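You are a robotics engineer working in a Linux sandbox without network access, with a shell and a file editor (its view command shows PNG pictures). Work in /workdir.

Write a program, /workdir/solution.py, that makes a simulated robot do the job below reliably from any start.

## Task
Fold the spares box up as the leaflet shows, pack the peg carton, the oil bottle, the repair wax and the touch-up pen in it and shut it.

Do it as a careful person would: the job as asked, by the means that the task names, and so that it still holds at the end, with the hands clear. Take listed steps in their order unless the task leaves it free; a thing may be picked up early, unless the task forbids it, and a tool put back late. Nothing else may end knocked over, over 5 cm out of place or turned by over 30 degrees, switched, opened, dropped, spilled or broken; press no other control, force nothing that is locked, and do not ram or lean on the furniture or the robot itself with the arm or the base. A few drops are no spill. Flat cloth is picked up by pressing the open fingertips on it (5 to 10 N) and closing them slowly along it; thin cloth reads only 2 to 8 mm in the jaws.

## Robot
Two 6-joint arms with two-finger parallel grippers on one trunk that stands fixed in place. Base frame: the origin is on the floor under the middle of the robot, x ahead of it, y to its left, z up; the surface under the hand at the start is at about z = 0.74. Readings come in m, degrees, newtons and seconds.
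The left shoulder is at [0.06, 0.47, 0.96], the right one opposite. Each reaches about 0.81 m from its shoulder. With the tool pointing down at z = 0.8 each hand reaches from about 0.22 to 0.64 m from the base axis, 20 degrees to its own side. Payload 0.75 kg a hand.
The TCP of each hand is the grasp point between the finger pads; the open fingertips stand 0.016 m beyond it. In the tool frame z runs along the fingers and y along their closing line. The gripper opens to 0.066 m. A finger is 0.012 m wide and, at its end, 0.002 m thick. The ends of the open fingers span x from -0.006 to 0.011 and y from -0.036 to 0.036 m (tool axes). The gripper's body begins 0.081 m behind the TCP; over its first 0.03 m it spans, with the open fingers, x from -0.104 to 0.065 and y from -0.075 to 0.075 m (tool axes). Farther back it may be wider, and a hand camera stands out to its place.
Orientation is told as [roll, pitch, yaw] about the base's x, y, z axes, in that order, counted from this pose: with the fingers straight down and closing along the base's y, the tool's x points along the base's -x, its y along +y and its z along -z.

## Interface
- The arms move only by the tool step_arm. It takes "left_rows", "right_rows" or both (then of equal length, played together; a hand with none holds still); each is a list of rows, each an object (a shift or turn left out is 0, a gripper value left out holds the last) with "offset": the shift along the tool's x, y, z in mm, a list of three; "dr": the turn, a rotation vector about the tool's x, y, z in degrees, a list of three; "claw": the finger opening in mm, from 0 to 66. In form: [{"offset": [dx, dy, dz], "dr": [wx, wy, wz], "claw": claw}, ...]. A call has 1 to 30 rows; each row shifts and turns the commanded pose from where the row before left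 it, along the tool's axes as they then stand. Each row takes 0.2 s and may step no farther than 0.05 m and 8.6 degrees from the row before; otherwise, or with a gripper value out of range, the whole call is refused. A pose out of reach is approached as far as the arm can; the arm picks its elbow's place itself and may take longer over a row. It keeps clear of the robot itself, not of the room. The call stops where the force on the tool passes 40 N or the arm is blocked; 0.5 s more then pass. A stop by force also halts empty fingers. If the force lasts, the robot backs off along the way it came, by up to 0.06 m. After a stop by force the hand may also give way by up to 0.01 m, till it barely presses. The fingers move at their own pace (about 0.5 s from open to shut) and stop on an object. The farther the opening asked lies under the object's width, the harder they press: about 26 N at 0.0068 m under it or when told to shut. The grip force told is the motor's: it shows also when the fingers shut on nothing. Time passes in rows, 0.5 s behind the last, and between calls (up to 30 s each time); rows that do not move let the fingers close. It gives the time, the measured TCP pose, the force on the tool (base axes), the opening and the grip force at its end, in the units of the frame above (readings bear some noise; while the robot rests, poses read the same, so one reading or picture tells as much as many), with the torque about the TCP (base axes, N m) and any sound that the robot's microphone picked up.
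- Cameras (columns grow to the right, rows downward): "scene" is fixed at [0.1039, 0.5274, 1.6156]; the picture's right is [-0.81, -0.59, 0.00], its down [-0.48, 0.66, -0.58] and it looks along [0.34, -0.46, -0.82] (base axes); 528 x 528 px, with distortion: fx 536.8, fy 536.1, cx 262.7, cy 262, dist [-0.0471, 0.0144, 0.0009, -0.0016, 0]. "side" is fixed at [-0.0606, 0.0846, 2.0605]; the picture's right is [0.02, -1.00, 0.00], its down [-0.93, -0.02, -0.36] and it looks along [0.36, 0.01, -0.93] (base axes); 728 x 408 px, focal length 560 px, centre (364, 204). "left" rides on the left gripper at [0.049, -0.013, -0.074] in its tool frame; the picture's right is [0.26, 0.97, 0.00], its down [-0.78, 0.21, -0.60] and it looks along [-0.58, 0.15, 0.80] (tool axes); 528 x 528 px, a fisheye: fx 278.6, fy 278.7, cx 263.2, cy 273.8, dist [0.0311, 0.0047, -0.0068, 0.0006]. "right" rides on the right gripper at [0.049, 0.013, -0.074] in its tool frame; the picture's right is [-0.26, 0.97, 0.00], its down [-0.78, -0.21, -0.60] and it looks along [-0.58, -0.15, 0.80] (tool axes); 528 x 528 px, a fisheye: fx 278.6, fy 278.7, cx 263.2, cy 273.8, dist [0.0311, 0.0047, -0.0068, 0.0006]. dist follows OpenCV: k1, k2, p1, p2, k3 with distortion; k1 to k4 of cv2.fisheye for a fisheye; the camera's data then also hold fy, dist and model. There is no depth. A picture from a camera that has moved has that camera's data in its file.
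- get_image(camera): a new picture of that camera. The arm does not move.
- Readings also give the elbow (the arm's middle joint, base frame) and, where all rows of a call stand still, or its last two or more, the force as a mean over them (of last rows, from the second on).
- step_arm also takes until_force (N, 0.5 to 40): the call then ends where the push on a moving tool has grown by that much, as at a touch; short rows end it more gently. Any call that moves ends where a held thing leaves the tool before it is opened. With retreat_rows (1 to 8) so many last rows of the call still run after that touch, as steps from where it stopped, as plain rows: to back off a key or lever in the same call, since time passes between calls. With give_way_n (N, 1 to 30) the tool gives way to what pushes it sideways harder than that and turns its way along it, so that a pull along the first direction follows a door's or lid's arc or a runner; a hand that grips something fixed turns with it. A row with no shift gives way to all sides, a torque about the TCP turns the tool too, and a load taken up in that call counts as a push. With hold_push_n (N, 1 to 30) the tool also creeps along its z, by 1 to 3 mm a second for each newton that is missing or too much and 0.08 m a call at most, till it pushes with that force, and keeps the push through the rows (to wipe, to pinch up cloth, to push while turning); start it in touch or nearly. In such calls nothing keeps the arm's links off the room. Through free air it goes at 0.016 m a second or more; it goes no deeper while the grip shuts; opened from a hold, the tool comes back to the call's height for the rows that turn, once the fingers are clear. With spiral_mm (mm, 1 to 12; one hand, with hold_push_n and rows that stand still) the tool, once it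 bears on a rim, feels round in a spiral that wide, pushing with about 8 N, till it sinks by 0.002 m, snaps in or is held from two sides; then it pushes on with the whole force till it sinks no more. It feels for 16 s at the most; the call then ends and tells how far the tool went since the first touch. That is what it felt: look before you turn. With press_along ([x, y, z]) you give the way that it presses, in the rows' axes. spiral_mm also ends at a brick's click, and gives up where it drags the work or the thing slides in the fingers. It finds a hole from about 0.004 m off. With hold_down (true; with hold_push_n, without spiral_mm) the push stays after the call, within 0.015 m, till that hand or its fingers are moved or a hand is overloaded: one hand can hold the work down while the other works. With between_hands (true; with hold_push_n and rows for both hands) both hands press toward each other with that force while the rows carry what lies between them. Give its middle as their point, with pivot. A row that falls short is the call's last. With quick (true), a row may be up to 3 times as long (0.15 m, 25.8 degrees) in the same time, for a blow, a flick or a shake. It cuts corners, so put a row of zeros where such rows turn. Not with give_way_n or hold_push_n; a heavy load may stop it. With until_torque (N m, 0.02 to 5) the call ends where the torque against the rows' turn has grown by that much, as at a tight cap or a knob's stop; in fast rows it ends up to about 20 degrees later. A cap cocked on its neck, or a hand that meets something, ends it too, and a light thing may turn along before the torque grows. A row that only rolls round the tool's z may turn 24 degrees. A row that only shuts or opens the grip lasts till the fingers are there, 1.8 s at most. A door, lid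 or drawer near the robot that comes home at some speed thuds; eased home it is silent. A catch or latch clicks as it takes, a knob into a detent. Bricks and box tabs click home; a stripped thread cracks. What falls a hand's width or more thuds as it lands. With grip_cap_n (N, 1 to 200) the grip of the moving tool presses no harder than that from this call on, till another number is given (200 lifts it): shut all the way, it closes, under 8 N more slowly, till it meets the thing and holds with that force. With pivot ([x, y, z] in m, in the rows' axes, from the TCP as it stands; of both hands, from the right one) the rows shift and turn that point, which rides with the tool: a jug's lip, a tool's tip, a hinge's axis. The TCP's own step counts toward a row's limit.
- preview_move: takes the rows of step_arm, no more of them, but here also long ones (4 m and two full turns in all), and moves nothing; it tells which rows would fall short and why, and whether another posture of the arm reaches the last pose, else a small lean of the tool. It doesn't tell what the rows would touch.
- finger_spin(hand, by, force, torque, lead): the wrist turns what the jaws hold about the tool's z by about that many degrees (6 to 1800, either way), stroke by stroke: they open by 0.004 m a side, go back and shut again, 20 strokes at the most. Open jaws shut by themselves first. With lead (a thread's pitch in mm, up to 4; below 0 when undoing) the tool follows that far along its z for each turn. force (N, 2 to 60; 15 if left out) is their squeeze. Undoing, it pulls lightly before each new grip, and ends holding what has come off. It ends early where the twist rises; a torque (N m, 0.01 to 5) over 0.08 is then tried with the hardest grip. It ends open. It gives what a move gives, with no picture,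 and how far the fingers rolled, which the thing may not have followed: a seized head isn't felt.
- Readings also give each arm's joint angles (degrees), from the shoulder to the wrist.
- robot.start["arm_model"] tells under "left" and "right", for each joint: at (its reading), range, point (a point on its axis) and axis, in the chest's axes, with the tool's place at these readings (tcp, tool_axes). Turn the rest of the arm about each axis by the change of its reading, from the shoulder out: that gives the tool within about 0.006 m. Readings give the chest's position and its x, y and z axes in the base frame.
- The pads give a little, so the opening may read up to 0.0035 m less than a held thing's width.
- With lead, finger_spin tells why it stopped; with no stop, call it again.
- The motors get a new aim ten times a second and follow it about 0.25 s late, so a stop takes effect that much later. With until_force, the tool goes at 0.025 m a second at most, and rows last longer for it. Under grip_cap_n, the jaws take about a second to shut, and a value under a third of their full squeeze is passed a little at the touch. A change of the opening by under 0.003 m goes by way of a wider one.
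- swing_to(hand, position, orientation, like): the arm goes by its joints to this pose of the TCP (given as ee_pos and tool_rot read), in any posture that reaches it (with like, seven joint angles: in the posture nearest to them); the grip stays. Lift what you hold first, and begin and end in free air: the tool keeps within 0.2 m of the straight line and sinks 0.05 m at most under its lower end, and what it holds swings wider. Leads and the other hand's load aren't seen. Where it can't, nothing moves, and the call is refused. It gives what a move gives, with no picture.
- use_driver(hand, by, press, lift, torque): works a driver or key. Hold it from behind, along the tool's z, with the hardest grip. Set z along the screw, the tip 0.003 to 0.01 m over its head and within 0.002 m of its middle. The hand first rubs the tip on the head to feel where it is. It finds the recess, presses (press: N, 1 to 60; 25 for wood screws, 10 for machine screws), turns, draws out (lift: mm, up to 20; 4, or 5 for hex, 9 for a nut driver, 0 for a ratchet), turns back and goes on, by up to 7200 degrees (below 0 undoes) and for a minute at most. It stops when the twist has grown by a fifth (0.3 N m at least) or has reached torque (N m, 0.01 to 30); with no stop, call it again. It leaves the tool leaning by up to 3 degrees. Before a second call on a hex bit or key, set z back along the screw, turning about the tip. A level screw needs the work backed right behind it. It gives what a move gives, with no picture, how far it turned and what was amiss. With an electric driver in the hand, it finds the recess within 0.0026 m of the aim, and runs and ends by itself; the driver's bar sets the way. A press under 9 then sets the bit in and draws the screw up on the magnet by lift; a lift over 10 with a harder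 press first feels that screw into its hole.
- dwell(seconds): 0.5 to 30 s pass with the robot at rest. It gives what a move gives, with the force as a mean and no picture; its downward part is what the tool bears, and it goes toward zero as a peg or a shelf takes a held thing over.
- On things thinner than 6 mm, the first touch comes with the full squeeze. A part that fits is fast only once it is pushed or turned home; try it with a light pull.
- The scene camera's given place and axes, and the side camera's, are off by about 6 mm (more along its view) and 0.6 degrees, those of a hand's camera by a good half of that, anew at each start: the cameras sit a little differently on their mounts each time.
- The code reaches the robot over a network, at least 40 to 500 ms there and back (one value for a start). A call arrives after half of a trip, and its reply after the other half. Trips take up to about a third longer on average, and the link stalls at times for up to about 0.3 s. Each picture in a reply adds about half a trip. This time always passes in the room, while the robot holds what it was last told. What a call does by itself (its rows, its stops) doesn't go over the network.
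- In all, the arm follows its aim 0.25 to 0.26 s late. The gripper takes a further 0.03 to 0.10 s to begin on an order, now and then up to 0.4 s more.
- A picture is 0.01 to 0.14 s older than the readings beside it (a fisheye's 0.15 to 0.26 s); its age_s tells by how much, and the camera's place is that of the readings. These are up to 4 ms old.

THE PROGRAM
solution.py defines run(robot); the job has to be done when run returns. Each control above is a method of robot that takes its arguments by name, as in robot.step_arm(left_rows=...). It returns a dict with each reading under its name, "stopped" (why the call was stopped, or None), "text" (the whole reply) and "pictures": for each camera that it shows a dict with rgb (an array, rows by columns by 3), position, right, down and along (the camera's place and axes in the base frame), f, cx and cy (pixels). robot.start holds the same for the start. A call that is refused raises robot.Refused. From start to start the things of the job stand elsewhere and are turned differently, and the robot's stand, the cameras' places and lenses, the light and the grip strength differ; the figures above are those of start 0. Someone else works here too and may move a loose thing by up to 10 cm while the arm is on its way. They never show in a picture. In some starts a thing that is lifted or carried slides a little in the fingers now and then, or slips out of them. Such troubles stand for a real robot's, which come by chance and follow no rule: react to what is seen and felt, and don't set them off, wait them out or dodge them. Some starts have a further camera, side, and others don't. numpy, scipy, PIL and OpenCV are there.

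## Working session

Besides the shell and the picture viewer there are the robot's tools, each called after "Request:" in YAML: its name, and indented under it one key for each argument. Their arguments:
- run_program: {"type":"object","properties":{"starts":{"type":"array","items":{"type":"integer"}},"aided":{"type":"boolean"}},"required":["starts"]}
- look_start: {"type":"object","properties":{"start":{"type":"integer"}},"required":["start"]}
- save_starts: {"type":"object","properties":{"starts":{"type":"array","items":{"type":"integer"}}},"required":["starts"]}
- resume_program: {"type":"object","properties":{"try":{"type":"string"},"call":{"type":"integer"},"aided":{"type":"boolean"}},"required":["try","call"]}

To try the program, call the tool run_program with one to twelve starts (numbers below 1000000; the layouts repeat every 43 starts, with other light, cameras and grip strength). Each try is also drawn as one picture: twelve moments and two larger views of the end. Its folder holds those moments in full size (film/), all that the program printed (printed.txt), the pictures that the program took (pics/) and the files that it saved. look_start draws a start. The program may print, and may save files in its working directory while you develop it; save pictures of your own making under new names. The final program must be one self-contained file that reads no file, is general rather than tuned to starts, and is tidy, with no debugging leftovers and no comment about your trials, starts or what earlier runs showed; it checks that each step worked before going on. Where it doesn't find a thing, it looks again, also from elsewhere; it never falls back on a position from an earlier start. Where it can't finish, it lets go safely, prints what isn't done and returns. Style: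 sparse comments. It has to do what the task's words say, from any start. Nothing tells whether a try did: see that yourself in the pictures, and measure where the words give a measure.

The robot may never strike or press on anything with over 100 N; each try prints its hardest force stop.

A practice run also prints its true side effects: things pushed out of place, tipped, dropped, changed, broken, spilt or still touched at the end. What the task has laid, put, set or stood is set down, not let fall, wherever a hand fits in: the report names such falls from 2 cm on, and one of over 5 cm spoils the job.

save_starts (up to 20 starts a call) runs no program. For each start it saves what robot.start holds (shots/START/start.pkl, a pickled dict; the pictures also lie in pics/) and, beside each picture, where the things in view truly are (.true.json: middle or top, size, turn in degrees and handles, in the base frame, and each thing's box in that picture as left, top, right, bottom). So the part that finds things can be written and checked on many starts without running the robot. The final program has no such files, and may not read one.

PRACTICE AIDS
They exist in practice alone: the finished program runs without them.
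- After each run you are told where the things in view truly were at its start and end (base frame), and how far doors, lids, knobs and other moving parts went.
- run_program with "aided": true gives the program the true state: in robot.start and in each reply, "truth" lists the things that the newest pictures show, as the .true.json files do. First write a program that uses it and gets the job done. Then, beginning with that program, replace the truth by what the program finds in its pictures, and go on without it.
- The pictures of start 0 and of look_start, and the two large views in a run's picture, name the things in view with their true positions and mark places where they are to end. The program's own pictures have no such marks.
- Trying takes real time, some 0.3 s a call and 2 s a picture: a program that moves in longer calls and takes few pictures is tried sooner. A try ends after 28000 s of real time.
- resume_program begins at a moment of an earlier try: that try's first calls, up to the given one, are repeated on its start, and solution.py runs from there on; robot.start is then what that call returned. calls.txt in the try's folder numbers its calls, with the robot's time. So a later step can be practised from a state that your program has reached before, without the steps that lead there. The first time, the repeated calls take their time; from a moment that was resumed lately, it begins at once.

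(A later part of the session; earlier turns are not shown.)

View /tmp/end.png

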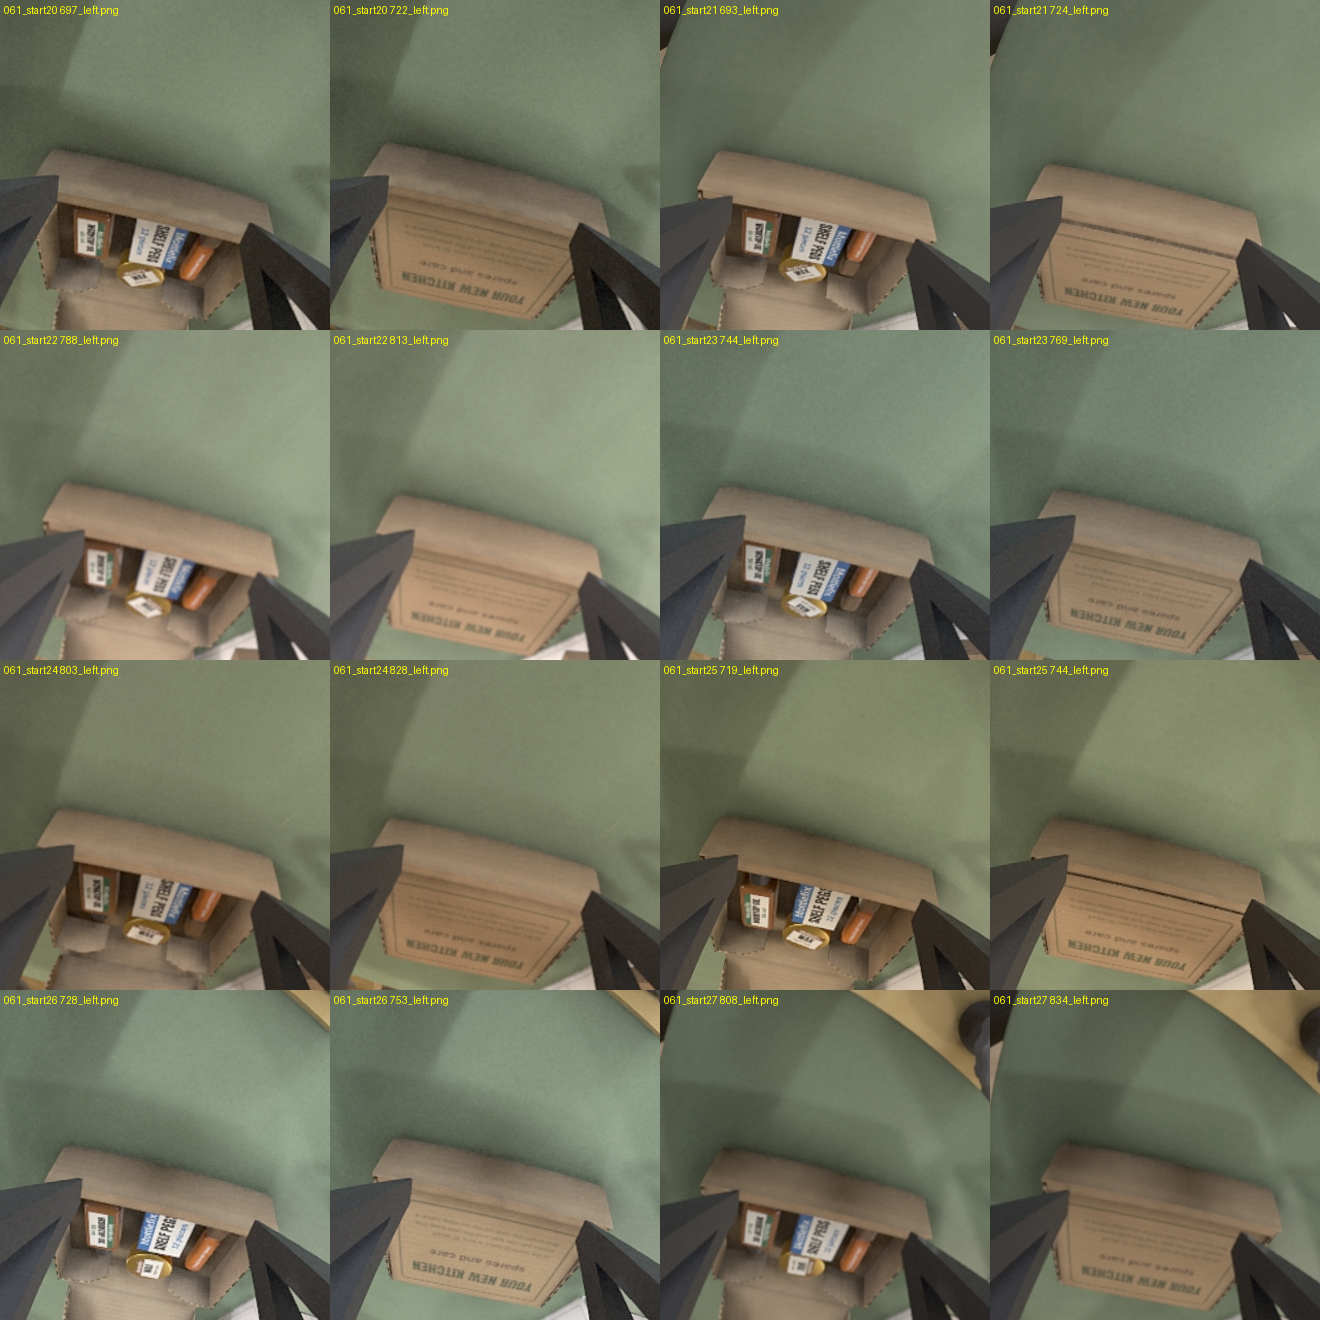

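Request:
run_program:
  starts: [28,29,30,31,32,33,34,35]

```text
start 28: the program ran to its end; ended at 767 s after 515 calls; force stops 0; side effects: none; picture: runs/062_start28/film.png
truly, at the start (base frame, m): spares box middle [0.406, -0.244, 0.741], turned -176.0 degrees; peg carton middle [0.447, 0.053, 0.753], turned 151.0 degrees; spares box inside top [0.406, -0.246, 0.743], turned -176.0 degrees; oil bottle middle [0.565, 0.027, 0.753], turned -27.0 degrees; repair wax middle [0.295, 0.04, 0.751], turned -80.0 degrees; touch-up pen middle [0.325, 0.108, 0.748], turned 3.0 degrees; screw-in leg middle [0.31, 0.175, 0.789], turned -90.0 degrees; screw-in leg middle [0.4, 0.175, 0.789], turned -90.0 degrees; screw-in leg middle [0.31, 0.262, 0.789], turned -90.0 degrees; screw-in leg middle [0.4, 0.262, 0.789], turned -90.0 degrees; spares box inner wall middle [0.394, -0.09, 0.741], turned to 0.0 degrees (shut 90.0, open 0.0); orange locking pin middle [0.49, 0.215, 0.759], turned -90.0 degrees; spares box wall top middle [0.396, -0.116, 0.741], turned to -0.0 degrees (shut 90.0, open 0.0); spares box front wall middle [0.398, -0.144, 0.741], turned to -0.0 degrees (shut 90.0, open 0.0); orange locking pin middle [0.49, 0.265, 0.759], turned -90.0 degrees; orange locking pin middle [0.54, 0.215, 0.759], turned -90.0 degrees
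truly, at the end (base frame, m): spares box middle [0.385, -0.145, 0.742], turned 162.0 degrees; peg carton middle [0.425, 0.087, 0.753], turned -154.0 degrees; spares box inside top [0.385, -0.147, 0.743], turned 162.0 degrees; oil bottle middle [0.565, 0.027, 0.753], turned -27.0 degrees; repair wax middle [0.564, 0.143, 0.751], turned -118.0 degrees; touch-up pen middle [0.325, 0.108, 0.748], turned 3.0 degrees; spares box inner wall middle [0.432, -0.007, 0.778], turned to 1.2 degrees (shut 90.0, open 0.0); spares box wall top middle [0.424, -0.029, 0.765], turned to 1.2 degrees (shut 90.0, open 0.0); spares box right back ear middle [0.298, -0.198, 0.767], turned to 80.8 degrees (shut 90.0, open 0.0); spares box right front ear middle [0.348, -0.054, 0.767], turned to 88.1 degrees (shut 90.0, open 0.0); screw-in leg middle [0.4, 0.175, 0.789], turned -90.0 degrees; spares box right lid wing middle [0.222, -0.301, 0.742], turned to 1.1 degrees (shut 90.0, open 0.0); spares box lid middle [0.323, -0.331, 0.741], turned to 0.1 degrees (shut 90.0, open 0.0); spares box front wall middle [0.417, -0.052, 0.752], turned to 27.0 degrees (shut 90.0, open 0.0); screw-in leg middle [0.31, 0.175, 0.789], turned -90.0 degrees; spares box back wall middle [0.353, -0.241, 0.742], turned to -0.2 degrees (shut 90.0, open 0.0)
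truly, parts that move: spares box inner wall turns from 90 (shut) to 0 (open) degrees: 0 at the start, 0 to 1.4 on the way, 1.2 at the end; spares box wall top turns from 90 (shut) to 0 (open) degrees: -0 at the start, -0.2 to 1.4 on the way, 1.2 at the end; spares box front wall turns from 90 (shut) to 0 (open) degrees: -0 at the start, -0.1 to 35.8 on the way, 27 at the end; spares box right side turns from 90 (shut) to 0 (open) degrees: 0 at the start, 0 to 143.6 on the way, 86 at the end; spares box right front ear turns from 90 (shut) to 0 (open) degrees: -0 at the start, -21.2 to 153.4 on the way, 88.1 at the end; spares box right back ear turns from 90 (shut) to 0 (open) degrees: 0 at the start, -21.2 to 142.6 on the way, 80.8 at the end; spares box back wall turns from 90 (shut) to 0 (open) degrees: -0 at the start, -1.2 to 8.5 on the way, -0.2 at the end; spares box left front ear turns from 90 (shut) to 0 (open) degrees: -0 at the start, -14 to 133.7 on the way, 77.1 at the end
raise_front: the hands have no room side by side
raise_front: the hands have no room side by side
raise_front: the hands have no room side by side
raise_front: the hands have no room side by side
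crease_rim: the hands have no room side by side
crease_rim: the hands have no room side by side
crease_rim: the hands have no room side by side
crease_rim: the left hand has no free way
crease_rim: the hands have no room side by side
crease_rim: the hands have no room side by side
crease_rim: the hands have no room side by side
crease_rim: the hands have no room side by side
Stopped: the top of the front wall does not keep its fold. Not done: fold front, fold back, fold lid, pack spares, shut lid

start 29: the program ran to its end; ended at 1431 s after 741 calls; force stops 0; side effects: none; picture: runs/062_start29/film.png
truly, at the start (base frame, m): spares box middle [0.442, -0.015, 0.741], turned 167.0 degrees; peg carton middle [0.556, 0.194, 0.753], turned -92.0 degrees; spares box inside top [0.442, -0.016, 0.743], turned 167.0 degrees; oil bottle middle [0.459, 0.283, 0.753], turned -77.0 degrees; repair wax middle [0.551, 0.335, 0.751], turned 81.0 degrees; touch-up pen middle [0.341, 0.222, 0.748], turned -5.0 degrees; screw-in leg middle [0.35, 0.375, 0.789], turned -90.0 degrees; screw-in leg middle [0.35, 0.462, 0.789], turned -90.0 degrees; spares box right side middle [0.329, 0.011, 0.741], turned to 0.0 degrees (shut 90.0, open 0.0); spares box right back ear middle [0.308, -0.087, 0.741], turned to 0.0 degrees (shut 90.0, open 0.0); screw-in leg middle [0.26, 0.375, 0.789], turned -90.0 degrees; screw-in leg middle [0.26, 0.462, 0.789], turned -90.0 degrees; orange locking pin middle [0.44, 0.415, 0.759], turned -90.0 degrees; spares box right front ear middle [0.352, 0.11, 0.741], turned to -0.0 degrees (shut 90.0, open 0.0); orange locking pin middle [0.44, 0.465, 0.759], turned -90.0 degrees; orange locking pin middle [0.49, 0.415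, 0.759], turned -90.0 degrees
truly, at the end (base frame, m): spares box middle [0.39, -0.064, 0.741], turned -162.0 degrees; peg carton middle [0.393, -0.043, 0.756], turned -73.0 degrees; spares box inside top [0.391, -0.066, 0.743], turned -162.0 degrees; oil bottle middle [0.342, -0.075, 0.756], turned -68.0 degrees; repair wax middle [0.409, -0.103, 0.754], turned 120.0 degrees; touch-up pen middle [0.444, -0.047, 0.751], turned 106.0 degrees; spares box wall top middle [0.368, 0.006, 0.79], turned to 84.9 degrees (shut 90.0, open 0.0); spares box right back ear middle [0.351, -0.153, 0.766], turned to 90.0 degrees (shut 90.0, open 0.0); spares box back wall middle [0.414, -0.138, 0.766], turned to 87.5 degrees (shut 90.0, open 0.0); spares box front wall middle [0.367, 0.009, 0.766], turned to 89.4 degrees (shut 90.0, open 0.0); spares box inner wall middle [0.369, 0.002, 0.766], turned to 94.2 degrees (shut 90.0, open 0.0); spares box lid flap middle [0.371, -0.002, 0.768], turned to 86.6 degrees (shut 90.0, open 0.0); spares box lid middle [0.392, -0.071, 0.789], turned to 93.1 degrees (shut 90.0, open 0.0); spares box left back ear middle [0.474, -0.114, 0.765], turned to 91.3 degrees (shut 90.0, open 0.0); spares box right lid wing middle [0.31, -0.094, 0.77], turned to 95.5 degrees (shut 90.0, open 0.0); spares box right side middle [0.303, -0.092, 0.766], turned to 89.6 degrees (shut 90.0, open 0.0)
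truly, parts that move: spares box right side turns from 90 (shut) to 0 (open) degrees: 0 at the start, 0 to 144 on the way, 89.6 at the end; spares box right back ear turns from 90 (shut) to 0 (open) degrees: 0 at the start, -22.1 to 172 on the way, 90 at the end; spares box right front ear turns from 90 (shut) to 0 (open) degrees: -0 at the start, -22.1 to 154.9 on the way, 89.6 at the end; spares box lid flap turns from 90 (shut) to 0 (open) degrees: 0 at the start, -10.9 to 139.3 on the way, 86.6 at the end; spares box right lid wing turns from 90 (shut) to 0 (open) degrees: 0 at the start, 0 to 163.5 on the way, 95.5 at the end; spares box lid turns from 90 (shut) to 0 (open) degrees: 0 at the start, -5.7 to 93.8 on the way, 93.1 at the end; spares box back wall turns from 90 (shut) to 0 (open) degrees: -0 at the start, -1.3 to 91.4 on the way, 87.5 at the end; spares box left lid wing turns from 90 (shut) to 0 (open) degrees: 0 at the start, 0 to 165.9 on the way, 95.4 at the end
The box is folded, packed and shut.

start 30: the program ran to its end; ended at 1709 s after 771 calls; force stops 0; side effects: none; picture: runs/062_start30/film.png
truly, at the start (base frame, m): spares box middle [0.36, -0.202, 0.741], turned 173.0 degrees; peg carton middle [0.366, 0.051, 0.753], turned 177.0 degrees; spares box inside top [0.36, -0.203, 0.743], turned 173.0 degrees; oil bottle middle [0.436, 0.13, 0.753], turned 43.0 degrees; repair wax middle [0.233, 0.066, 0.751], turned -93.0 degrees; touch-up pen middle [0.511, 0.033, 0.748], turned -33.0 degrees; screw-in leg middle [0.35, 0.225, 0.789], turned -90.0 degrees; screw-in leg middle [0.26, 0.225, 0.789], turned -90.0 degrees; screw-in leg middle [0.35, 0.312, 0.789], turned -90.0 degrees; orange locking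 pin middle [0.44, 0.265, 0.759], turned -90.0 degrees; spares box front wall middle [0.372, -0.102, 0.741], turned to -0.0 degrees (shut 90.0, open 0.0); screw-in leg middle [0.26, 0.312, 0.789], turned -90.0 degrees; orange locking pin middle [0.49, 0.265, 0.759], turned -90.0 degrees; spares box left side middle [0.475, -0.215, 0.741], turned to 0.0 degrees (shut 90.0, open 0.0); spares box wall top middle [0.375, -0.075, 0.741], turned to -0.0 degrees (shut 90.0, open 0.0); orange locking pin middle [0.44, 0.315, 0.759], turned -90.0 degrees
truly, at the end (base frame, m): spares box middle [0.353, 0.068, 0.741], turned -153.0 degrees; peg carton middle [0.351, 0.087, 0.756], turned 119.0 degrees; spares box inside top [0.354, 0.066, 0.743], turned -153.0 degrees; oil bottle middle [0.313, 0.04, 0.756], turned -57.0 degrees; repair wax middle [0.383, 0.028, 0.754], turned 21.0 degrees; touch-up pen middle [0.405, 0.091, 0.751], turned -62.0 degrees; spares box lid flap middle [0.382, 0.014, 0.916], turned to 88.5 degrees (shut 90.0, open 0.0); spares box lid middle [0.397, -0.015, 0.849], turned to 49.8 degrees (shut 90.0, open 0.0); spares box right lid wing middle [0.312, -0.038, 0.849], turned to 93.0 degrees (shut 90.0, open 0.0); screw-in leg middle [0.26, 0.225, 0.789], turned -90.0 degrees; spares box left lid wing middle [0.464, 0.041, 0.849], turned to 94.2 degrees (shut 90.0, open 0.0); spares box wall top middle [0.32, 0.133, 0.79], turned to 86.8 degrees (shut 90.0, open 0.0); screw-in leg middle [0.35, 0.225, 0.789], turned -90.0 degrees; screw-in leg middle [0.26, 0.312, 0.789], turned -90.0 degrees; spares box right back ear middle [0.33, -0.026, 0.765], turned to 91.2 degrees (shut 90.0, open 0.0); spares box back wall middle [0.396, -0.014, 0.76],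 turned to 50.8 degrees (shut 90.0, open 0.0)
truly, parts that move: spares box front wall turns from 90 (shut) to 0 (open) degrees: -0 at the start, -0.1 to 90.5 on the way, 89.4 at the end; spares box left side turns from 90 (shut) to 0 (open) degrees: 0 at the start, 0 to 141.7 on the way, 89.9 at the end; spares box wall top turns from 90 (shut) to 0 (open) degrees: -0 at the start, -0.1 to 97.3 on the way, 86.8 at the end; spares box back wall turns from 90 (shut) to 0 (open) degrees: -0 at the start, -1.3 to 91.2 on the way, 50.8 at the end; spares box right back ear turns from 90 (shut) to 0 (open) degrees: 0 at the start, -22 to 172 on the way, 91.2 at the end; spares box right side turns from 90 (shut) to 0 (open) degrees: 0 at the start, 0 to 143.9 on the way, 91.6 at the end; spares box inner wall turns from 90 (shut) to 0 (open) degrees: 0 at the start, 0 to 107.8 on the way, 92.4 at the end; spares box left front ear turns from 90 (shut) to 0 (open) degrees: -0 at the start, -14.8 to 145.7 on the way, 89.6 at the end
set_aside: the left hand has no free way
set_aside: the left hand has no free way
Stopped: the lid does not stay shut. Not done: shut lid

start 31: the program ran to its end; ended at 1324 s after 736 calls; force stops 0; side effects: none; picture: runs/062_start31/film.png
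truly, at the start (base frame, m): spares box middle [0.388, -0.047, 0.741], turned 156.0 degrees; peg carton middle [0.555, 0.136, 0.753], turned 68.0 degrees; spares box inside top [0.387, -0.049, 0.743], turned 156.0 degrees; oil bottle middle [0.487, 0.151, 0.753], turned -87.0 degrees; repair wax middle [0.326, 0.171, 0.751], turned 81.0 degrees; touch-up pen middle [0.451, 0.241, 0.748], turned 157.0 degrees; screw-in leg middle [0.35, 0.275, 0.789], turned -90.0 degrees; screw-in leg middle [0.35, 0.362, 0.789], turned -90.0 degrees; orange locking pin middle [0.44, 0.315, 0.759], turned -90.0 degrees; screw-in leg middle [0.26, 0.275, 0.789], turned -90.0 degrees; screw-in leg middle [0.26, 0.362, 0.789], turned -90.0 degrees; orange locking pin middle [0.44, 0.365, 0.759], turned -90.0 degrees; spares box back wall middle [0.347, -0.139, 0.741], turned to -0.0 degrees (shut 90.0, open 0.0); orange locking pin middle [0.49, 0.315, 0.759], turned -90.0 degrees; orange locking pin middle [0.49, 0.365, 0.759], turned -90.0 degrees; spares box right side middle [0.282, 0.0, 0.741], turned to 0.0 degrees (shut 90.0, open 0.0)
truly, at the end (base frame, m): spares box middle [0.388, -0.087, 0.741], turned -164.0 degrees; peg carton middle [0.393, -0.062, 0.756], turned 107.0 degrees; spares box inside top [0.389, -0.089, 0.743], turned -164.0 degrees; oil bottle middle [0.342, -0.098, 0.756], turned -74.0 degrees; repair wax middle [0.408, -0.133, 0.754], turned -135.0 degrees; touch-up pen middle [0.444, -0.075, 0.751], turned -73.0 degrees; spares box wall top middle [0.368, -0.017, 0.79], turned to 84.1 degrees (shut 90.0, open 0.0); spares box right back ear middle [0.346, -0.175, 0.766], turned to 90.5 degrees (shut 90.0, open 0.0); spares box back wall middle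 [0.41, -0.162, 0.766], turned to 87.6 degrees (shut 90.0, open 0.0); spares box front wall middle [0.367, -0.014, 0.766], turned to 89.4 degrees (shut 90.0, open 0.0); spares box inner wall middle [0.369, -0.02, 0.767], turned to 95.0 degrees (shut 90.0, open 0.0); spares box lid flap middle [0.37, -0.025, 0.766], turned to 85.8 degrees (shut 90.0, open 0.0); spares box lid middle [0.39, -0.094, 0.788], turned to 93.9 degrees (shut 90.0, open 0.0); spares box left back ear middle [0.47, -0.14, 0.766], turned to 90.5 degrees (shut 90.0, open 0.0); spares box right lid wing middle [0.307, -0.115, 0.769], turned to 92.7 degrees (shut 90.0, open 0.0); spares box right side middle [0.3, -0.113, 0.766], turned to 89.7 degrees (shut 90.0, open 0.0)
truly, parts that move: spares box back wall turns from 90 (shut) to 0 (open) degrees: -0 at the start, -1.3 to 91 on the way, 87.6 at the end; spares box right side turns from 90 (shut) to 0 (open) degrees: 0 at the start, 0 to 140.4 on the way, 89.7 at the end; spares box lid turns from 90 (shut) to 0 (open) degrees: 0 at the start, -6.1 to 95.1 on the way, 93.9 at the end; spares box left lid wing turns from 90 (shut) to 0 (open) degrees: 0 at the start, 0 to 160.1 on the way, 92 at the end; spares box left side turns from 90 (shut) to 0 (open) degrees: 0 at the start, 0 to 141.5 on the way, 89.7 at the end; spares box left back ear turns from 90 (shut) to 0 (open) degrees: 0 at the start, -14.5 to 172 on the way, 90.5 at the end; spares box right back ear turns from 90 (shut) to 0 (open) degrees: 0 at the start, -12.2 to 172 on the way, 90.5 at the end; spares box right lid wing turns from 90 (shut) to 0 (open) degrees: 0 at the start, 0 to 161 on the way, 92.7 at the end
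fold_ear: the hands have no room side by side
The box is folded, packed and shut.

start 32: the program ran to its end; ended at 1425 s after 777 calls; force stops 0; side effects: none; picture: runs/062_start32/film.png
truly, at the start (base frame, m): spares box middle [0.387, -0.205, 0.741], turned 172.0 degrees; peg carton middle [0.367, 0.047, 0.753], turned -13.0 degrees; spares box inside top [0.387, -0.207, 0.743], turned 172.0 degrees; oil bottle middle [0.508, 0.028, 0.753], turned -104.0 degrees; repair wax middle [0.248, -0.025, 0.751], turned 142.0 degrees; touch-up pen middle [0.454, 0.14, 0.748], turned -174.0 degrees; screw-in leg middle [0.35, 0.175, 0.789], turned -90.0 degrees; screw-in leg middle [0.26, 0.175, 0.789], turned -90.0 degrees; screw-in leg middle [0.35, 0.262, 0.789], turned -90.0 degrees; spares box back wall middle [0.373, -0.305, 0.741], turned to -0.0 degrees (shut 90.0, open 0.0); spares box right side middle [0.272, -0.19, 0.741], turned to 0.0 degrees (shut 90.0, open 0.0); spares box right back ear middle [0.259, -0.289, 0.741], turned to 0.0 degrees (shut 90.0, open 0.0); screw-in leg middle [0.26, 0.262, 0.789], turned -90.0 degrees; orange locking pin middle [0.44, 0.215, 0.759], turned -90.0 degrees; spares box inner wall middle [0.408, -0.052, 0.741], turned to 0.0 degrees (shut 90.0, open 0.0); spares box front wall middle [0.401, -0.105, 0.741], turned to -0.0 degrees (shut 90.0, open 0.0)
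truly, at the end (base frame, m): spares box middle [0.392, -0.079, 0.741], turned -162.0 degrees; peg carton middle [0.393, -0.059, 0.756], turned 107.0 degrees; spares box inside top [0.393, -0.081, 0.743], turned -162.0 degrees; oil bottle middle [0.344, -0.093, 0.756], turned -69.0 degrees; repair wax middle [0.414, -0.124, 0.754], turned -24.0 degrees; touch-up pen middle [0.443, -0.064, 0.751], turned -69.0 degrees; screw-in leg middle [0.26, 0.175, 0.789], turned -90.0 degrees; spares box wall top middle [0.37, -0.009, 0.79], turned to 85.7 degrees (shut 90.0, open 0.0); screw-in leg middle [0.35, 0.175, 0.789], turned -90.0 degrees; spares box front wall middle [0.369, -0.006, 0.766], turned to 89.4 degrees (shut 90.0, open 0.0); spares box back wall middle [0.416, -0.153, 0.766], turned to 87.7 degrees (shut 90.0, open 0.0); spares box inner wall middle [0.371, -0.013, 0.766], turned to 93.4 degrees (shut 90.0, open 0.0); spares box lid flap middle [0.373, -0.017, 0.766], turned to 86.1 degrees (shut 90.0, open 0.0); spares box lid middle [0.395, -0.086, 0.788], turned to 93.7 degrees (shut 90.0, open 0.0); spares box left back ear middle [0.476, -0.128, 0.766], turned to 91.6 degrees (shut 90.0, open 0.0); spares box right lid wing middle [0.313, -0.109, 0.77], turned to 97.8 degrees (shut 90.0, open 0.0)
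truly, parts that move: spares box back wall turns from 90 (shut) to 0 (open) degrees: -0 at the start, -1.2 to 90.9 on the way, 87.7 at the end; spares box right side turns from 90 (shut) to 0 (open) degrees: 0 at the start, 0 to 142.2 on the way, 89.7 at the end; spares box right back ear turns from 90 (shut) to 0 (open) degrees: 0 at the start, -17.1 to 172 on the way, 91.8 at the end; spares box inner wall turns from 90 (shut) to 0 (open) degrees: 0 at the start, 0 to 102.2 on the way, 93.4 at the end; spares box front wall turns from 90 (shut) to 0 (open) degrees: -0 at the start, -0.1 to 90.5 on the way, 89.4 at the end; spares box lid turns from 90 (shut) to 0 (open) degrees: 0 at the start, -10.7 to 94.8 on the way, 93.7 at the end; spares box right lid wing turns from 90 (shut) to 0 (open) degrees: 0 at the start, 0 to 165.7 on the way, 97.8 at the end; spares box right front ear turns from 90 (shut) to 0 (open) degrees: -0 at the start, -17.1 to 154.9 on the way, 89.6 at the end
raise_front: the hands have no room side by side
The box is folded, packed and shut.

start 33: the program ran to its end; ended at 1209 s after 671 calls; force stops 0; side effects: none; picture: runs/062_start33/film.png
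truly, at the start (base frame, m): spares box middle [0.443, -0.133, 0.741], turned 179.0 degrees; peg carton middle [0.391, 0.115, 0.753], turned -93.0 degrees; spares box inside top [0.443, -0.135, 0.743], turned 179.0 degrees; oil bottle middle [0.557, 0.191, 0.753], turned -120.0 degrees; repair wax middle [0.294, 0.092, 0.751], turned 84.0 degrees; touch-up pen middle [0.536, 0.085, 0.748], turned -44.0 degrees; screw-in leg middle [0.31, 0.225, 0.789], turned -90.0 degrees; screw-in leg middle [0.4, 0.225, 0.789], turned -90.0 degrees; screw-in leg middle [0.31, 0.312, 0.789], turned -90.0 degrees; screw-in leg middle [0.4, 0.312, 0.789], turned -90.0 degrees; spares box right front ear middle [0.329, -0.028, 0.741], turned to -0.0 degrees (shut 90.0, open 0.0); spares box inner wall middle [0.446, 0.022, 0.741], turned to 0.0 degrees (shut 90.0, open 0.0); spares box right side middle [0.327, -0.131, 0.741], turned to 0.0 degrees (shut 90.0, open 0.0); spares box wall top middle [0.445, -0.005, 0.741], turned to -0.0 degrees (shut 90.0, open 0.0); orange locking pin middle [0.49, 0.265, 0.759], turned -90.0 degrees; spares box front wall middle [0.445, -0.032, 0.741], turned to -0.0 degrees (shut 90.0, open 0.0)
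truly, at the end (base frame, m): spares box middle [0.391, -0.081, 0.741], turned -163.0 degrees; peg carton middle [0.389, -0.056, 0.756], turned 107.0 degrees; spares box inside top [0.392, -0.083, 0.743], turned -163.0 degrees; oil bottle middle [0.341, -0.093, 0.756], turned -67.0 degrees; repair wax middle [0.407, -0.125, 0.754], turned -108.0 degrees; touch-up pen middle [0.441, -0.066, 0.751], turned -72.0 degrees; spares box wall top middle [0.369, -0.011, 0.79], turned to 84.2 degrees (shut 90.0, open 0.0); spares box right back ear middle [0.351, -0.171, 0.766], turned to 89.5 degrees (shut 90.0, open 0.0); spares box back wall middle [0.414, -0.156, 0.766], turned to 87.6 degrees (shut 90.0, open 0.0); spares box front wall middle [0.368, -0.008, 0.766], turned to 89.4 degrees (shut 90.0, open 0.0); spares box inner wall middle [0.371, -0.015, 0.767], turned to 94.9 degrees (shut 90.0, open 0.0); screw-in leg middle [0.31, 0.225, 0.789], turned -90.0 degrees; spares box lid flap middle [0.372, -0.019, 0.766], turned to 85.7 degrees (shut 90.0, open 0.0); spares box lid middle [0.393, -0.088, 0.787], turned to 94.0 degrees (shut 90.0, open 0.0); spares box left back ear middle [0.474, -0.132, 0.765], turned to 91.0 degrees (shut 90.0, open 0.0); screw-in leg middle [0.4, 0.225, 0.789], turned -90.0 degrees
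truly, parts that move: spares box right front ear turns from 90 (shut) to 0 (open) degrees: -0 at the start, -15 to 151.7 on the way, 89.6 at the end; spares box inner wall turns from 90 (shut) to 0 (open) degrees: 0 at the start, 0 to 107.5 on the way, 94.9 at the end; spares box right side turns from 90 (shut) to 0 (open) degrees: 0 at the start, 0 to 141.5 on the way, 89.6 at the end; spares box wall top turns from 90 (shut) to 0 (open) degrees: -0 at the start, -0 to 96.7 on the way, 84.2 at the end; spares box front wall turns from 90 (shut) to 0 (open) degrees: -0 at the start, -0.1 to 90.5 on the way, 89.4 at the end; spares box right back ear turns from 90 (shut) to 0 (open) degrees: 0 at the start, -15 to 172 on the way, 89.5 at the end; spares box right lid wing turns from 90 (shut) to 0 (open) degrees: 0 at the start, 0 to 159.6 on the way, 92.3 at the end; spares box back wall turns from 90 (shut) to 0 (open) degrees: -0 at the start, -1.2 to 90.8 on the way, 87.6 at the end
The box is folded, packed and shut.

start 34: the program ran to its end; ended at 1496 s after 753 calls; force stops 0; side effects: none; picture: runs/062_start34/film.png
truly, at the start (base frame, m): spares box middle [0.353, -0.097, 0.741], turned -150.0 degrees; peg carton middle [0.36, 0.217, 0.753], turned -125.0 degrees; spares box inside top [0.354, -0.099, 0.743], turned -150.0 degrees; oil bottle middle [0.476, 0.181, 0.753], turned 79.0 degrees; repair wax middle [0.241, 0.186, 0.751], turned -178.0 degrees; touch-up pen middle [0.335, 0.132, 0.748], turned -153.0 degrees; screw-in leg middle [0.35, 0.325, 0.789], turned -90.0 degrees; screw-in leg middle [0.26, 0.325, 0.789], turned -90.0 degrees; screw-in leg middle [0.35, 0.412, 0.789], turned -90.0 degrees; spares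 box front wall middle [0.302, -0.01, 0.741], turned to -0.0 degrees (shut 90.0, open 0.0); orange locking pin middle [0.44, 0.365, 0.759], turned -90.0 degrees; spares box wall top middle [0.289, 0.014, 0.741], turned to -0.0 degrees (shut 90.0, open 0.0); spares box right side middle [0.253, -0.155, 0.741], turned to 0.0 degrees (shut 90.0, open 0.0); spares box left side middle [0.453, -0.039, 0.741], turned to 0.0 degrees (shut 90.0, open 0.0); spares box back wall middle [0.403, -0.184, 0.741], turned to -0.0 degrees (shut 90.0, open 0.0); orange locking pin middle [0.49, 0.365, 0.759], turned -90.0 degrees
truly, at the end (base frame, m): spares box middle [0.394, -0.076, 0.741], turned -162.0 degrees; peg carton middle [0.395, -0.054, 0.756], turned -72.0 degrees; spares box inside top [0.394, -0.078, 0.743], turned -162.0 degrees; oil bottle middle [0.347, -0.091, 0.756], turned -70.0 degrees; repair wax middle [0.412, -0.117, 0.754], turned -12.0 degrees; touch-up pen middle [0.445, -0.059, 0.751], turned -70.0 degrees; spares box wall top middle [0.371, -0.007, 0.79], turned to 83.4 degrees (shut 90.0, open 0.0); spares box right back ear middle [0.355, -0.166, 0.766], turned to 89.9 degrees (shut 90.0, open 0.0); spares box back wall middle [0.418, -0.15, 0.766], turned to 87.5 degrees (shut 90.0, open 0.0); spares box front wall middle [0.37, -0.003, 0.766], turned to 89.4 degrees (shut 90.0, open 0.0); spares box inner wall middle [0.372, -0.01, 0.767], turned to 95.7 degrees (shut 90.0, open 0.0); spares box lid flap middle [0.373, -0.014, 0.765], turned to 85.5 degrees (shut 90.0, open 0.0); spares box lid middle [0.396, -0.083, 0.787], turned to 94.2 degrees (shut 90.0, open 0.0); spares box left back ear middle [0.478, -0.126, 0.766], turned to 89.9 degrees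 (shut 90.0, open 0.0); spares box right lid wing middle [0.313, -0.107, 0.769], turned to 93.7 degrees (shut 90.0, open 0.0); spares box right side middle [0.307, -0.105, 0.766], turned to 89.6 degrees (shut 90.0, open 0.0)
truly, parts that move: spares box front wall turns from 90 (shut) to 0 (open) degrees: -0 at the start, -0.1 to 90.5 on the way, 89.4 at the end; spares box wall top turns from 90 (shut) to 0 (open) degrees: -0 at the start, -0.3 to 97.7 on the way, 83.4 at the end; spares box right side turns from 90 (shut) to 0 (open) degrees: 0 at the start, 0 to 143.6 on the way, 89.6 at the end; spares box left side turns from 90 (shut) to 0 (open) degrees: 0 at the start, 0 to 141 on the way, 89.6 at the end; spares box back wall turns from 90 (shut) to 0 (open) degrees: -0 at the start, -1.3 to 90.9 on the way, 87.5 at the end; spares box right back ear turns from 90 (shut) to 0 (open) degrees: 0 at the start, -21.1 to 172 on the way, 89.9 at the end; spares box right lid wing turns from 90 (shut) to 0 (open) degrees: 0 at the start, 0 to 160.9 on the way, 93.7 at the end; spares box lid turns from 90 (shut) to 0 (open) degrees: 0 at the start, -2.9 to 94.7 on the way, 94.2 at the end
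The box is folded, packed and shut.

start 35: the program ran to its end; ended at 1299 s after 725 calls; force stops 0; side effects: none; picture: runs/062_start35/film.png
truly, at the start (base frame, m): spares box middle [0.431, -0.151, 0.741], turned 156.0 degrees; peg carton middle [0.437, 0.153, 0.753], turned 101.0 degrees; spares box inside top [0.43, -0.153, 0.743], turned 156.0 degrees; oil bottle middle [0.541, 0.217, 0.753], turned 171.0 degrees; repair wax middle [0.32, 0.068, 0.751], turned 32.0 degrees; touch-up pen middle [0.55, 0.109, 0.748], turned -41.0 degrees; screw-in leg middle [0.31, 0.275, 0.789], turned -90.0 degrees; screw-in leg middle [0.4, 0.275, 0.789], turned -90.0 degrees; spares box right side middle [0.325, -0.104, 0.741], turned to 0.0 degrees (shut 90.0, open 0.0); spares box right front ear middle [0.367, -0.011, 0.741], turned to -0.0 degrees (shut 90.0, open 0.0); spares box right back ear middle [0.285, -0.196, 0.741], turned to 0.0 degrees (shut 90.0, open 0.0); screw-in leg middle [0.31, 0.362, 0.789], turned -90.0 degrees; screw-in leg middle [0.4, 0.362, 0.789], turned -90.0 degrees; spares box front wall middle [0.472, -0.059, 0.741], turned to -0.0 degrees (shut 90.0, open 0.0); spares box back wall middle [0.39, -0.243, 0.741], turned to -0.0 degrees (shut 90.0, open 0.0); spares box wall top middle [0.483, -0.034, 0.741], turned to -0.0 degrees (shut 90.0, open 0.0)
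truly, at the end (base frame, m): spares box middle [0.395, -0.093, 0.741], turned -163.0 degrees; peg carton middle [0.397, -0.077, 0.756], turned -72.0 degrees; spares box inside top [0.395, -0.094, 0.743], turned -163.0 degrees; oil bottle middle [0.348, -0.108, 0.756], turned 110.0 degrees; repair wax middle [0.414, -0.135, 0.754], turned -10.0 degrees; touch-up pen middle [0.446, -0.079, 0.751], turned -71.0 degrees; spares box wall top middle [0.372, -0.023, 0.79], turned to 82.5 degrees (shut 90.0, open 0.0); spares box right back ear middle [0.355, -0.182, 0.766], turned to 90.7 degrees (shut 90.0, open 0.0); spares box back wall middle [0.418, -0.167, 0.766], turned to 87.6 degrees (shut 90.0, open 0.0); spares box front wall middle [0.371, -0.019, 0.766], turned to 89.5 degrees (shut 90.0, open 0.0); spares box inner wall middle [0.374, -0.026, 0.767], turned to 96.6 degrees (shut 90.0, open 0.0); spares box lid flap middle [0.375, -0.031, 0.763], turned to 84.8 degrees (shut 90.0, open 0.0); spares box lid middle [0.397, -0.099, 0.786], turned to 94.9 degrees (shut 90.0, open 0.0); spares box left back ear middle [0.478, -0.143, 0.765], turned to 90.8 degrees (shut 90.0, open 0.0); spares box right lid wing middle [0.314, -0.123, 0.768], turned to 92.7 degrees (shut 90.0, open 0.0); spares box right side middle [0.307, -0.12, 0.766], turned to 89.7 degrees (shut 90.0, open 0.0)
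truly, parts that move: spares box right side turns from 90 (shut) to 0 (open) degrees: 0 at the start, 0 to 140.6 on the way, 89.7 at the end; spares box right front ear turns from 90 (shut) to 0 (open) degrees: -0 at the start, -12.6 to 153.7 on the way, 89.6 at the end; spares box right back ear turns from 90 (shut) to 0 (open) degrees: 0 at the start, -12.6 to 172 on the way, 90.7 at the end; spares box front wall turns from 90 (shut) to 0 (open) degrees: -0 at the start, -0.1 to 90.5 on the way, 89.5 at the end; spares box back wall turns from 90 (shut) to 0 (open) degrees: -0 at the start, -1.3 to 90.8 on the way, 87.6 at the end; spares box wall top turns from 90 (shut) to 0 (open) degrees: -0 at the start, -0.2 to 97.8 on the way, 82.5 at the end; spares box lid turns from 90 (shut) to 0 (open) degrees: 0 at the start, -3.8 to 95 on the way, 94.9 at the end; spares box right lid wing turns from 90 (shut) to 0 (open) degrees: 0 at the start, 0 to 161.1 on the way, 92.7 at the end
fold_ear: the hands have no room side by side
The box is folded, packed and shut.
```

View /workdir/runs/062_start30/film.png

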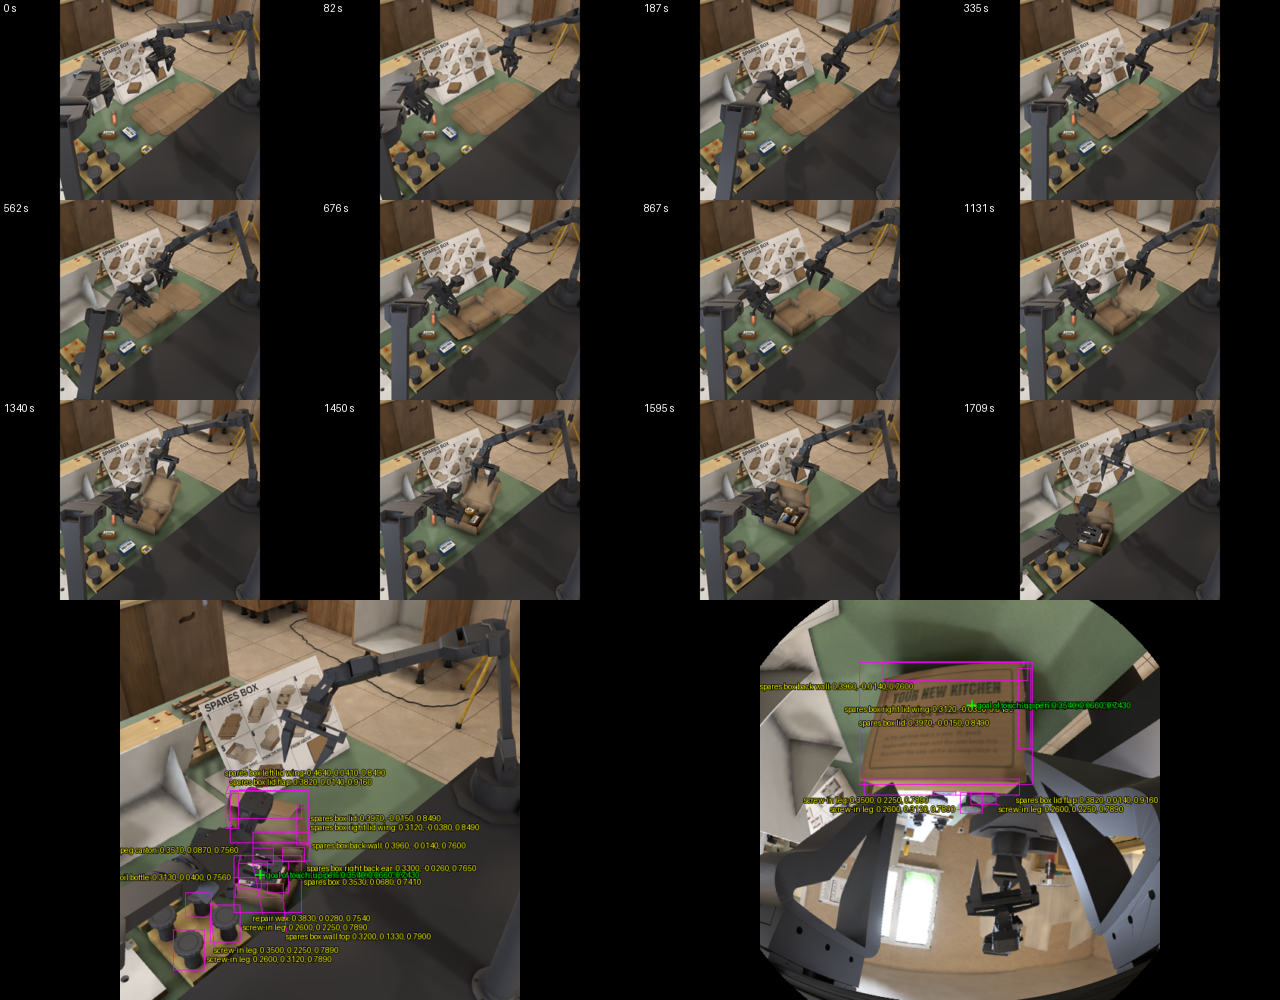

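```bash
cd /workdir && cp solution.py dev/final_062.py && tail -110 runs/062_start30/calls.txt | cut -c1-150 | awk 'NR%1==0' | grep -v preview | tail -75; ls runs/062_start30/pics | grep png | sort -n | tail -24 | tr '\n' ' '
```

```text
676 1506.1 s step_arm
677 1507.6 s step_arm
678 1508.0 s get_image
679 1512.0 s step_arm
680 1519.0 s step_arm
681 1522.3 s step_arm
682 1523.8 s step_arm
683 1528.7 s step_arm
685 1531.1 s step_arm
687 1536.2 s step_arm
688 1536.6 s get_image
690 1540.0 s step_arm
692 1545.1 s step_arm
693 1545.5 s get_image
694 1546.2 s get_image
695 1546.8 s get_image
697 1549.9 s step_arm
699 1553.5 s step_arm
700 1556.0 s step_arm
701 1556.5 s get_image
703 1562.0 s step_arm
704 1566.9 s step_arm
705 1569.4 s step_arm
706 1571.1 s step_arm
707 1573.4 s step_arm
708 1575.2 s step_arm
709 1576.9 s step_arm
710 1578.6 s step_arm
711 1581.5 s step_arm
712 1584.0 s step_arm
713 1586.5 s step_arm
715 1590.2 s step_arm
717 1593.4 s step_arm
718 1593.8 s get_image
719 1594.4 s get_image
720 1595.0 s get_image
722 1601.3 s step_arm
724 1604.9 s step_arm
725 1607.4 s step_arm
726 1607.8 s get_image
728 1611.5 s step_arm
729 1615.2 s step_arm
730 1617.7 s step_arm
731 1619.4 s step_arm
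732 1621.7 s step_arm
733 1623.4 s step_arm
734 1625.1 s step_arm
735 1626.8 s step_arm
736 1629.7 s step_arm
738 1633.5 s step_arm
740 1636.8 s step_arm
741 1637.2 s get_image
742 1637.8 s get_image
743 1638.5 s get_image
745 1652.0 s step_arm
747 1656.8 s step_arm
748 1659.4 s step_arm
749 1659.8 s get_image
751 1663.4 s step_arm
752 1667.2 s step_arm
753 1669.7 s step_arm
754 1671.4 s step_arm
755 1673.8 s step_arm
756 1675.5 s step_arm
757 1677.3 s step_arm
758 1679.1 s step_arm
759 1682.0 s step_arm
760 1684.5 s step_arm
762 1688.9 s step_arm
764 1692.2 s step_arm
765 1692.7 s get_image
766 1693.3 s get_image
767 1693.9 s get_image
769 1706.2 s step_arm
771 1709.1 s step_arm
690_right.png 691_scene.png 697_left.png 706_left.png 711_left.png 712_right.png 713_scene.png 720_left.png 730_left.png 735_left.png 736_right.png 737_scene.png 743_right.png 760_left.png 761_right.png 762_scene.png 768_right.png 783_left.png 784_right.png 785_scene.png 791_right.png 807_left.png 808_right.png 809_scene.png 
```

```bash
cd /workdir && ls . dev; cat dev/mk.py; cat dev/show.sh dev/tr.sh; python3 dev/mk.py
```

```text
.:
dev
pics
runs
shots
solution.py
src
start0
v

dev:
all.sh
bench.py
bench2.py
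dry.py
ed.py
endshots.py
feas.py
feas2.py
film.py
final_062.py
fit0.py
g.py
glances.py
hand.py
inbox.py
kin.py
lay.py
lib0.py
lib1.py
lint.py
loc.py
looks.py
main.py
main1.py
main2.py
main_b.py
mk.py
mont.py
moved.py
old_first_steps.py
old_h_steps.py
ov.py
resurvey.py
show.sh
sim.py
spares.py
top.py
tr.sh
truth_eyes.py
u.py
why.py
# python3 dev/mk.py [cheat=1] [last=N] [stop=TAG] [resume=RUN:CALL] [final=1]
import sys,glob,pickle,base64,zlib
o=dict(a.split('=') for a in sys.argv[1:])
s=''.join(open(f).read() for f in sorted(glob.glob('/workdir/src/[a-z]_*.py')))
if 'final' not in o:
    s+=open('/workdir/dev/main.py').read()+f"NOSIDE={int(o.get('noside',0))}; CHEAT={int(o.get('cheat',0))}; LAST={int(o.get('last',99))}; STOP={o.get('stop','')!r}; STATE=None\n"
    if 'resume' in o:
        S=[]
        for rc in o['resume'].split(','):
            r,c=rc.split(':'); S.append(pickle.load(open(f'/workdir/runs/{r}/log.pkl','rb'))['states'][int(c)])
            if 'step' in o: S[-1]['step']=int(o['step'])
        s+=f"STATE=pickle.loads(zlib.decompress(base64.b64decode({base64.b64encode(zlib.compress(pickle.dumps(S)))!r})))\n"
    if 'extra' in o: s+=open(o['extra']).read()
compile(s,'solution.py','exec'); open('/workdir/solution.py','w').write(s)
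# sh dev/show.sh RUN START [from-pattern]
awk '/^    #/{sub(/^ +/," ");sub(/ p[0-9]+/,"");printf "%s",$0;next} /^  STOP/{next} /^  PREVIEW/{printf " PV";next} /^  PRINT/{printf " !%s",substr($0,9,52);next} /^==/{next} {printf "\n%s",$0}' /workdir/runs/$1_start$2/dev.txt | sed -n "/${3:-.}/,\$p" | cut -c1-210; echo
# sh tr.sh RUN START FROM TO
awk -v a=$3 -v b=$4 '{ if (match($0,/^#[0-9]+/)) {n=substr($0,RSTART+1,RLENGTH-1)+0} ; if (n>=a && n<=b) print}' /workdir/runs/$1_start$2/trace.txt | cut -c1-200
```

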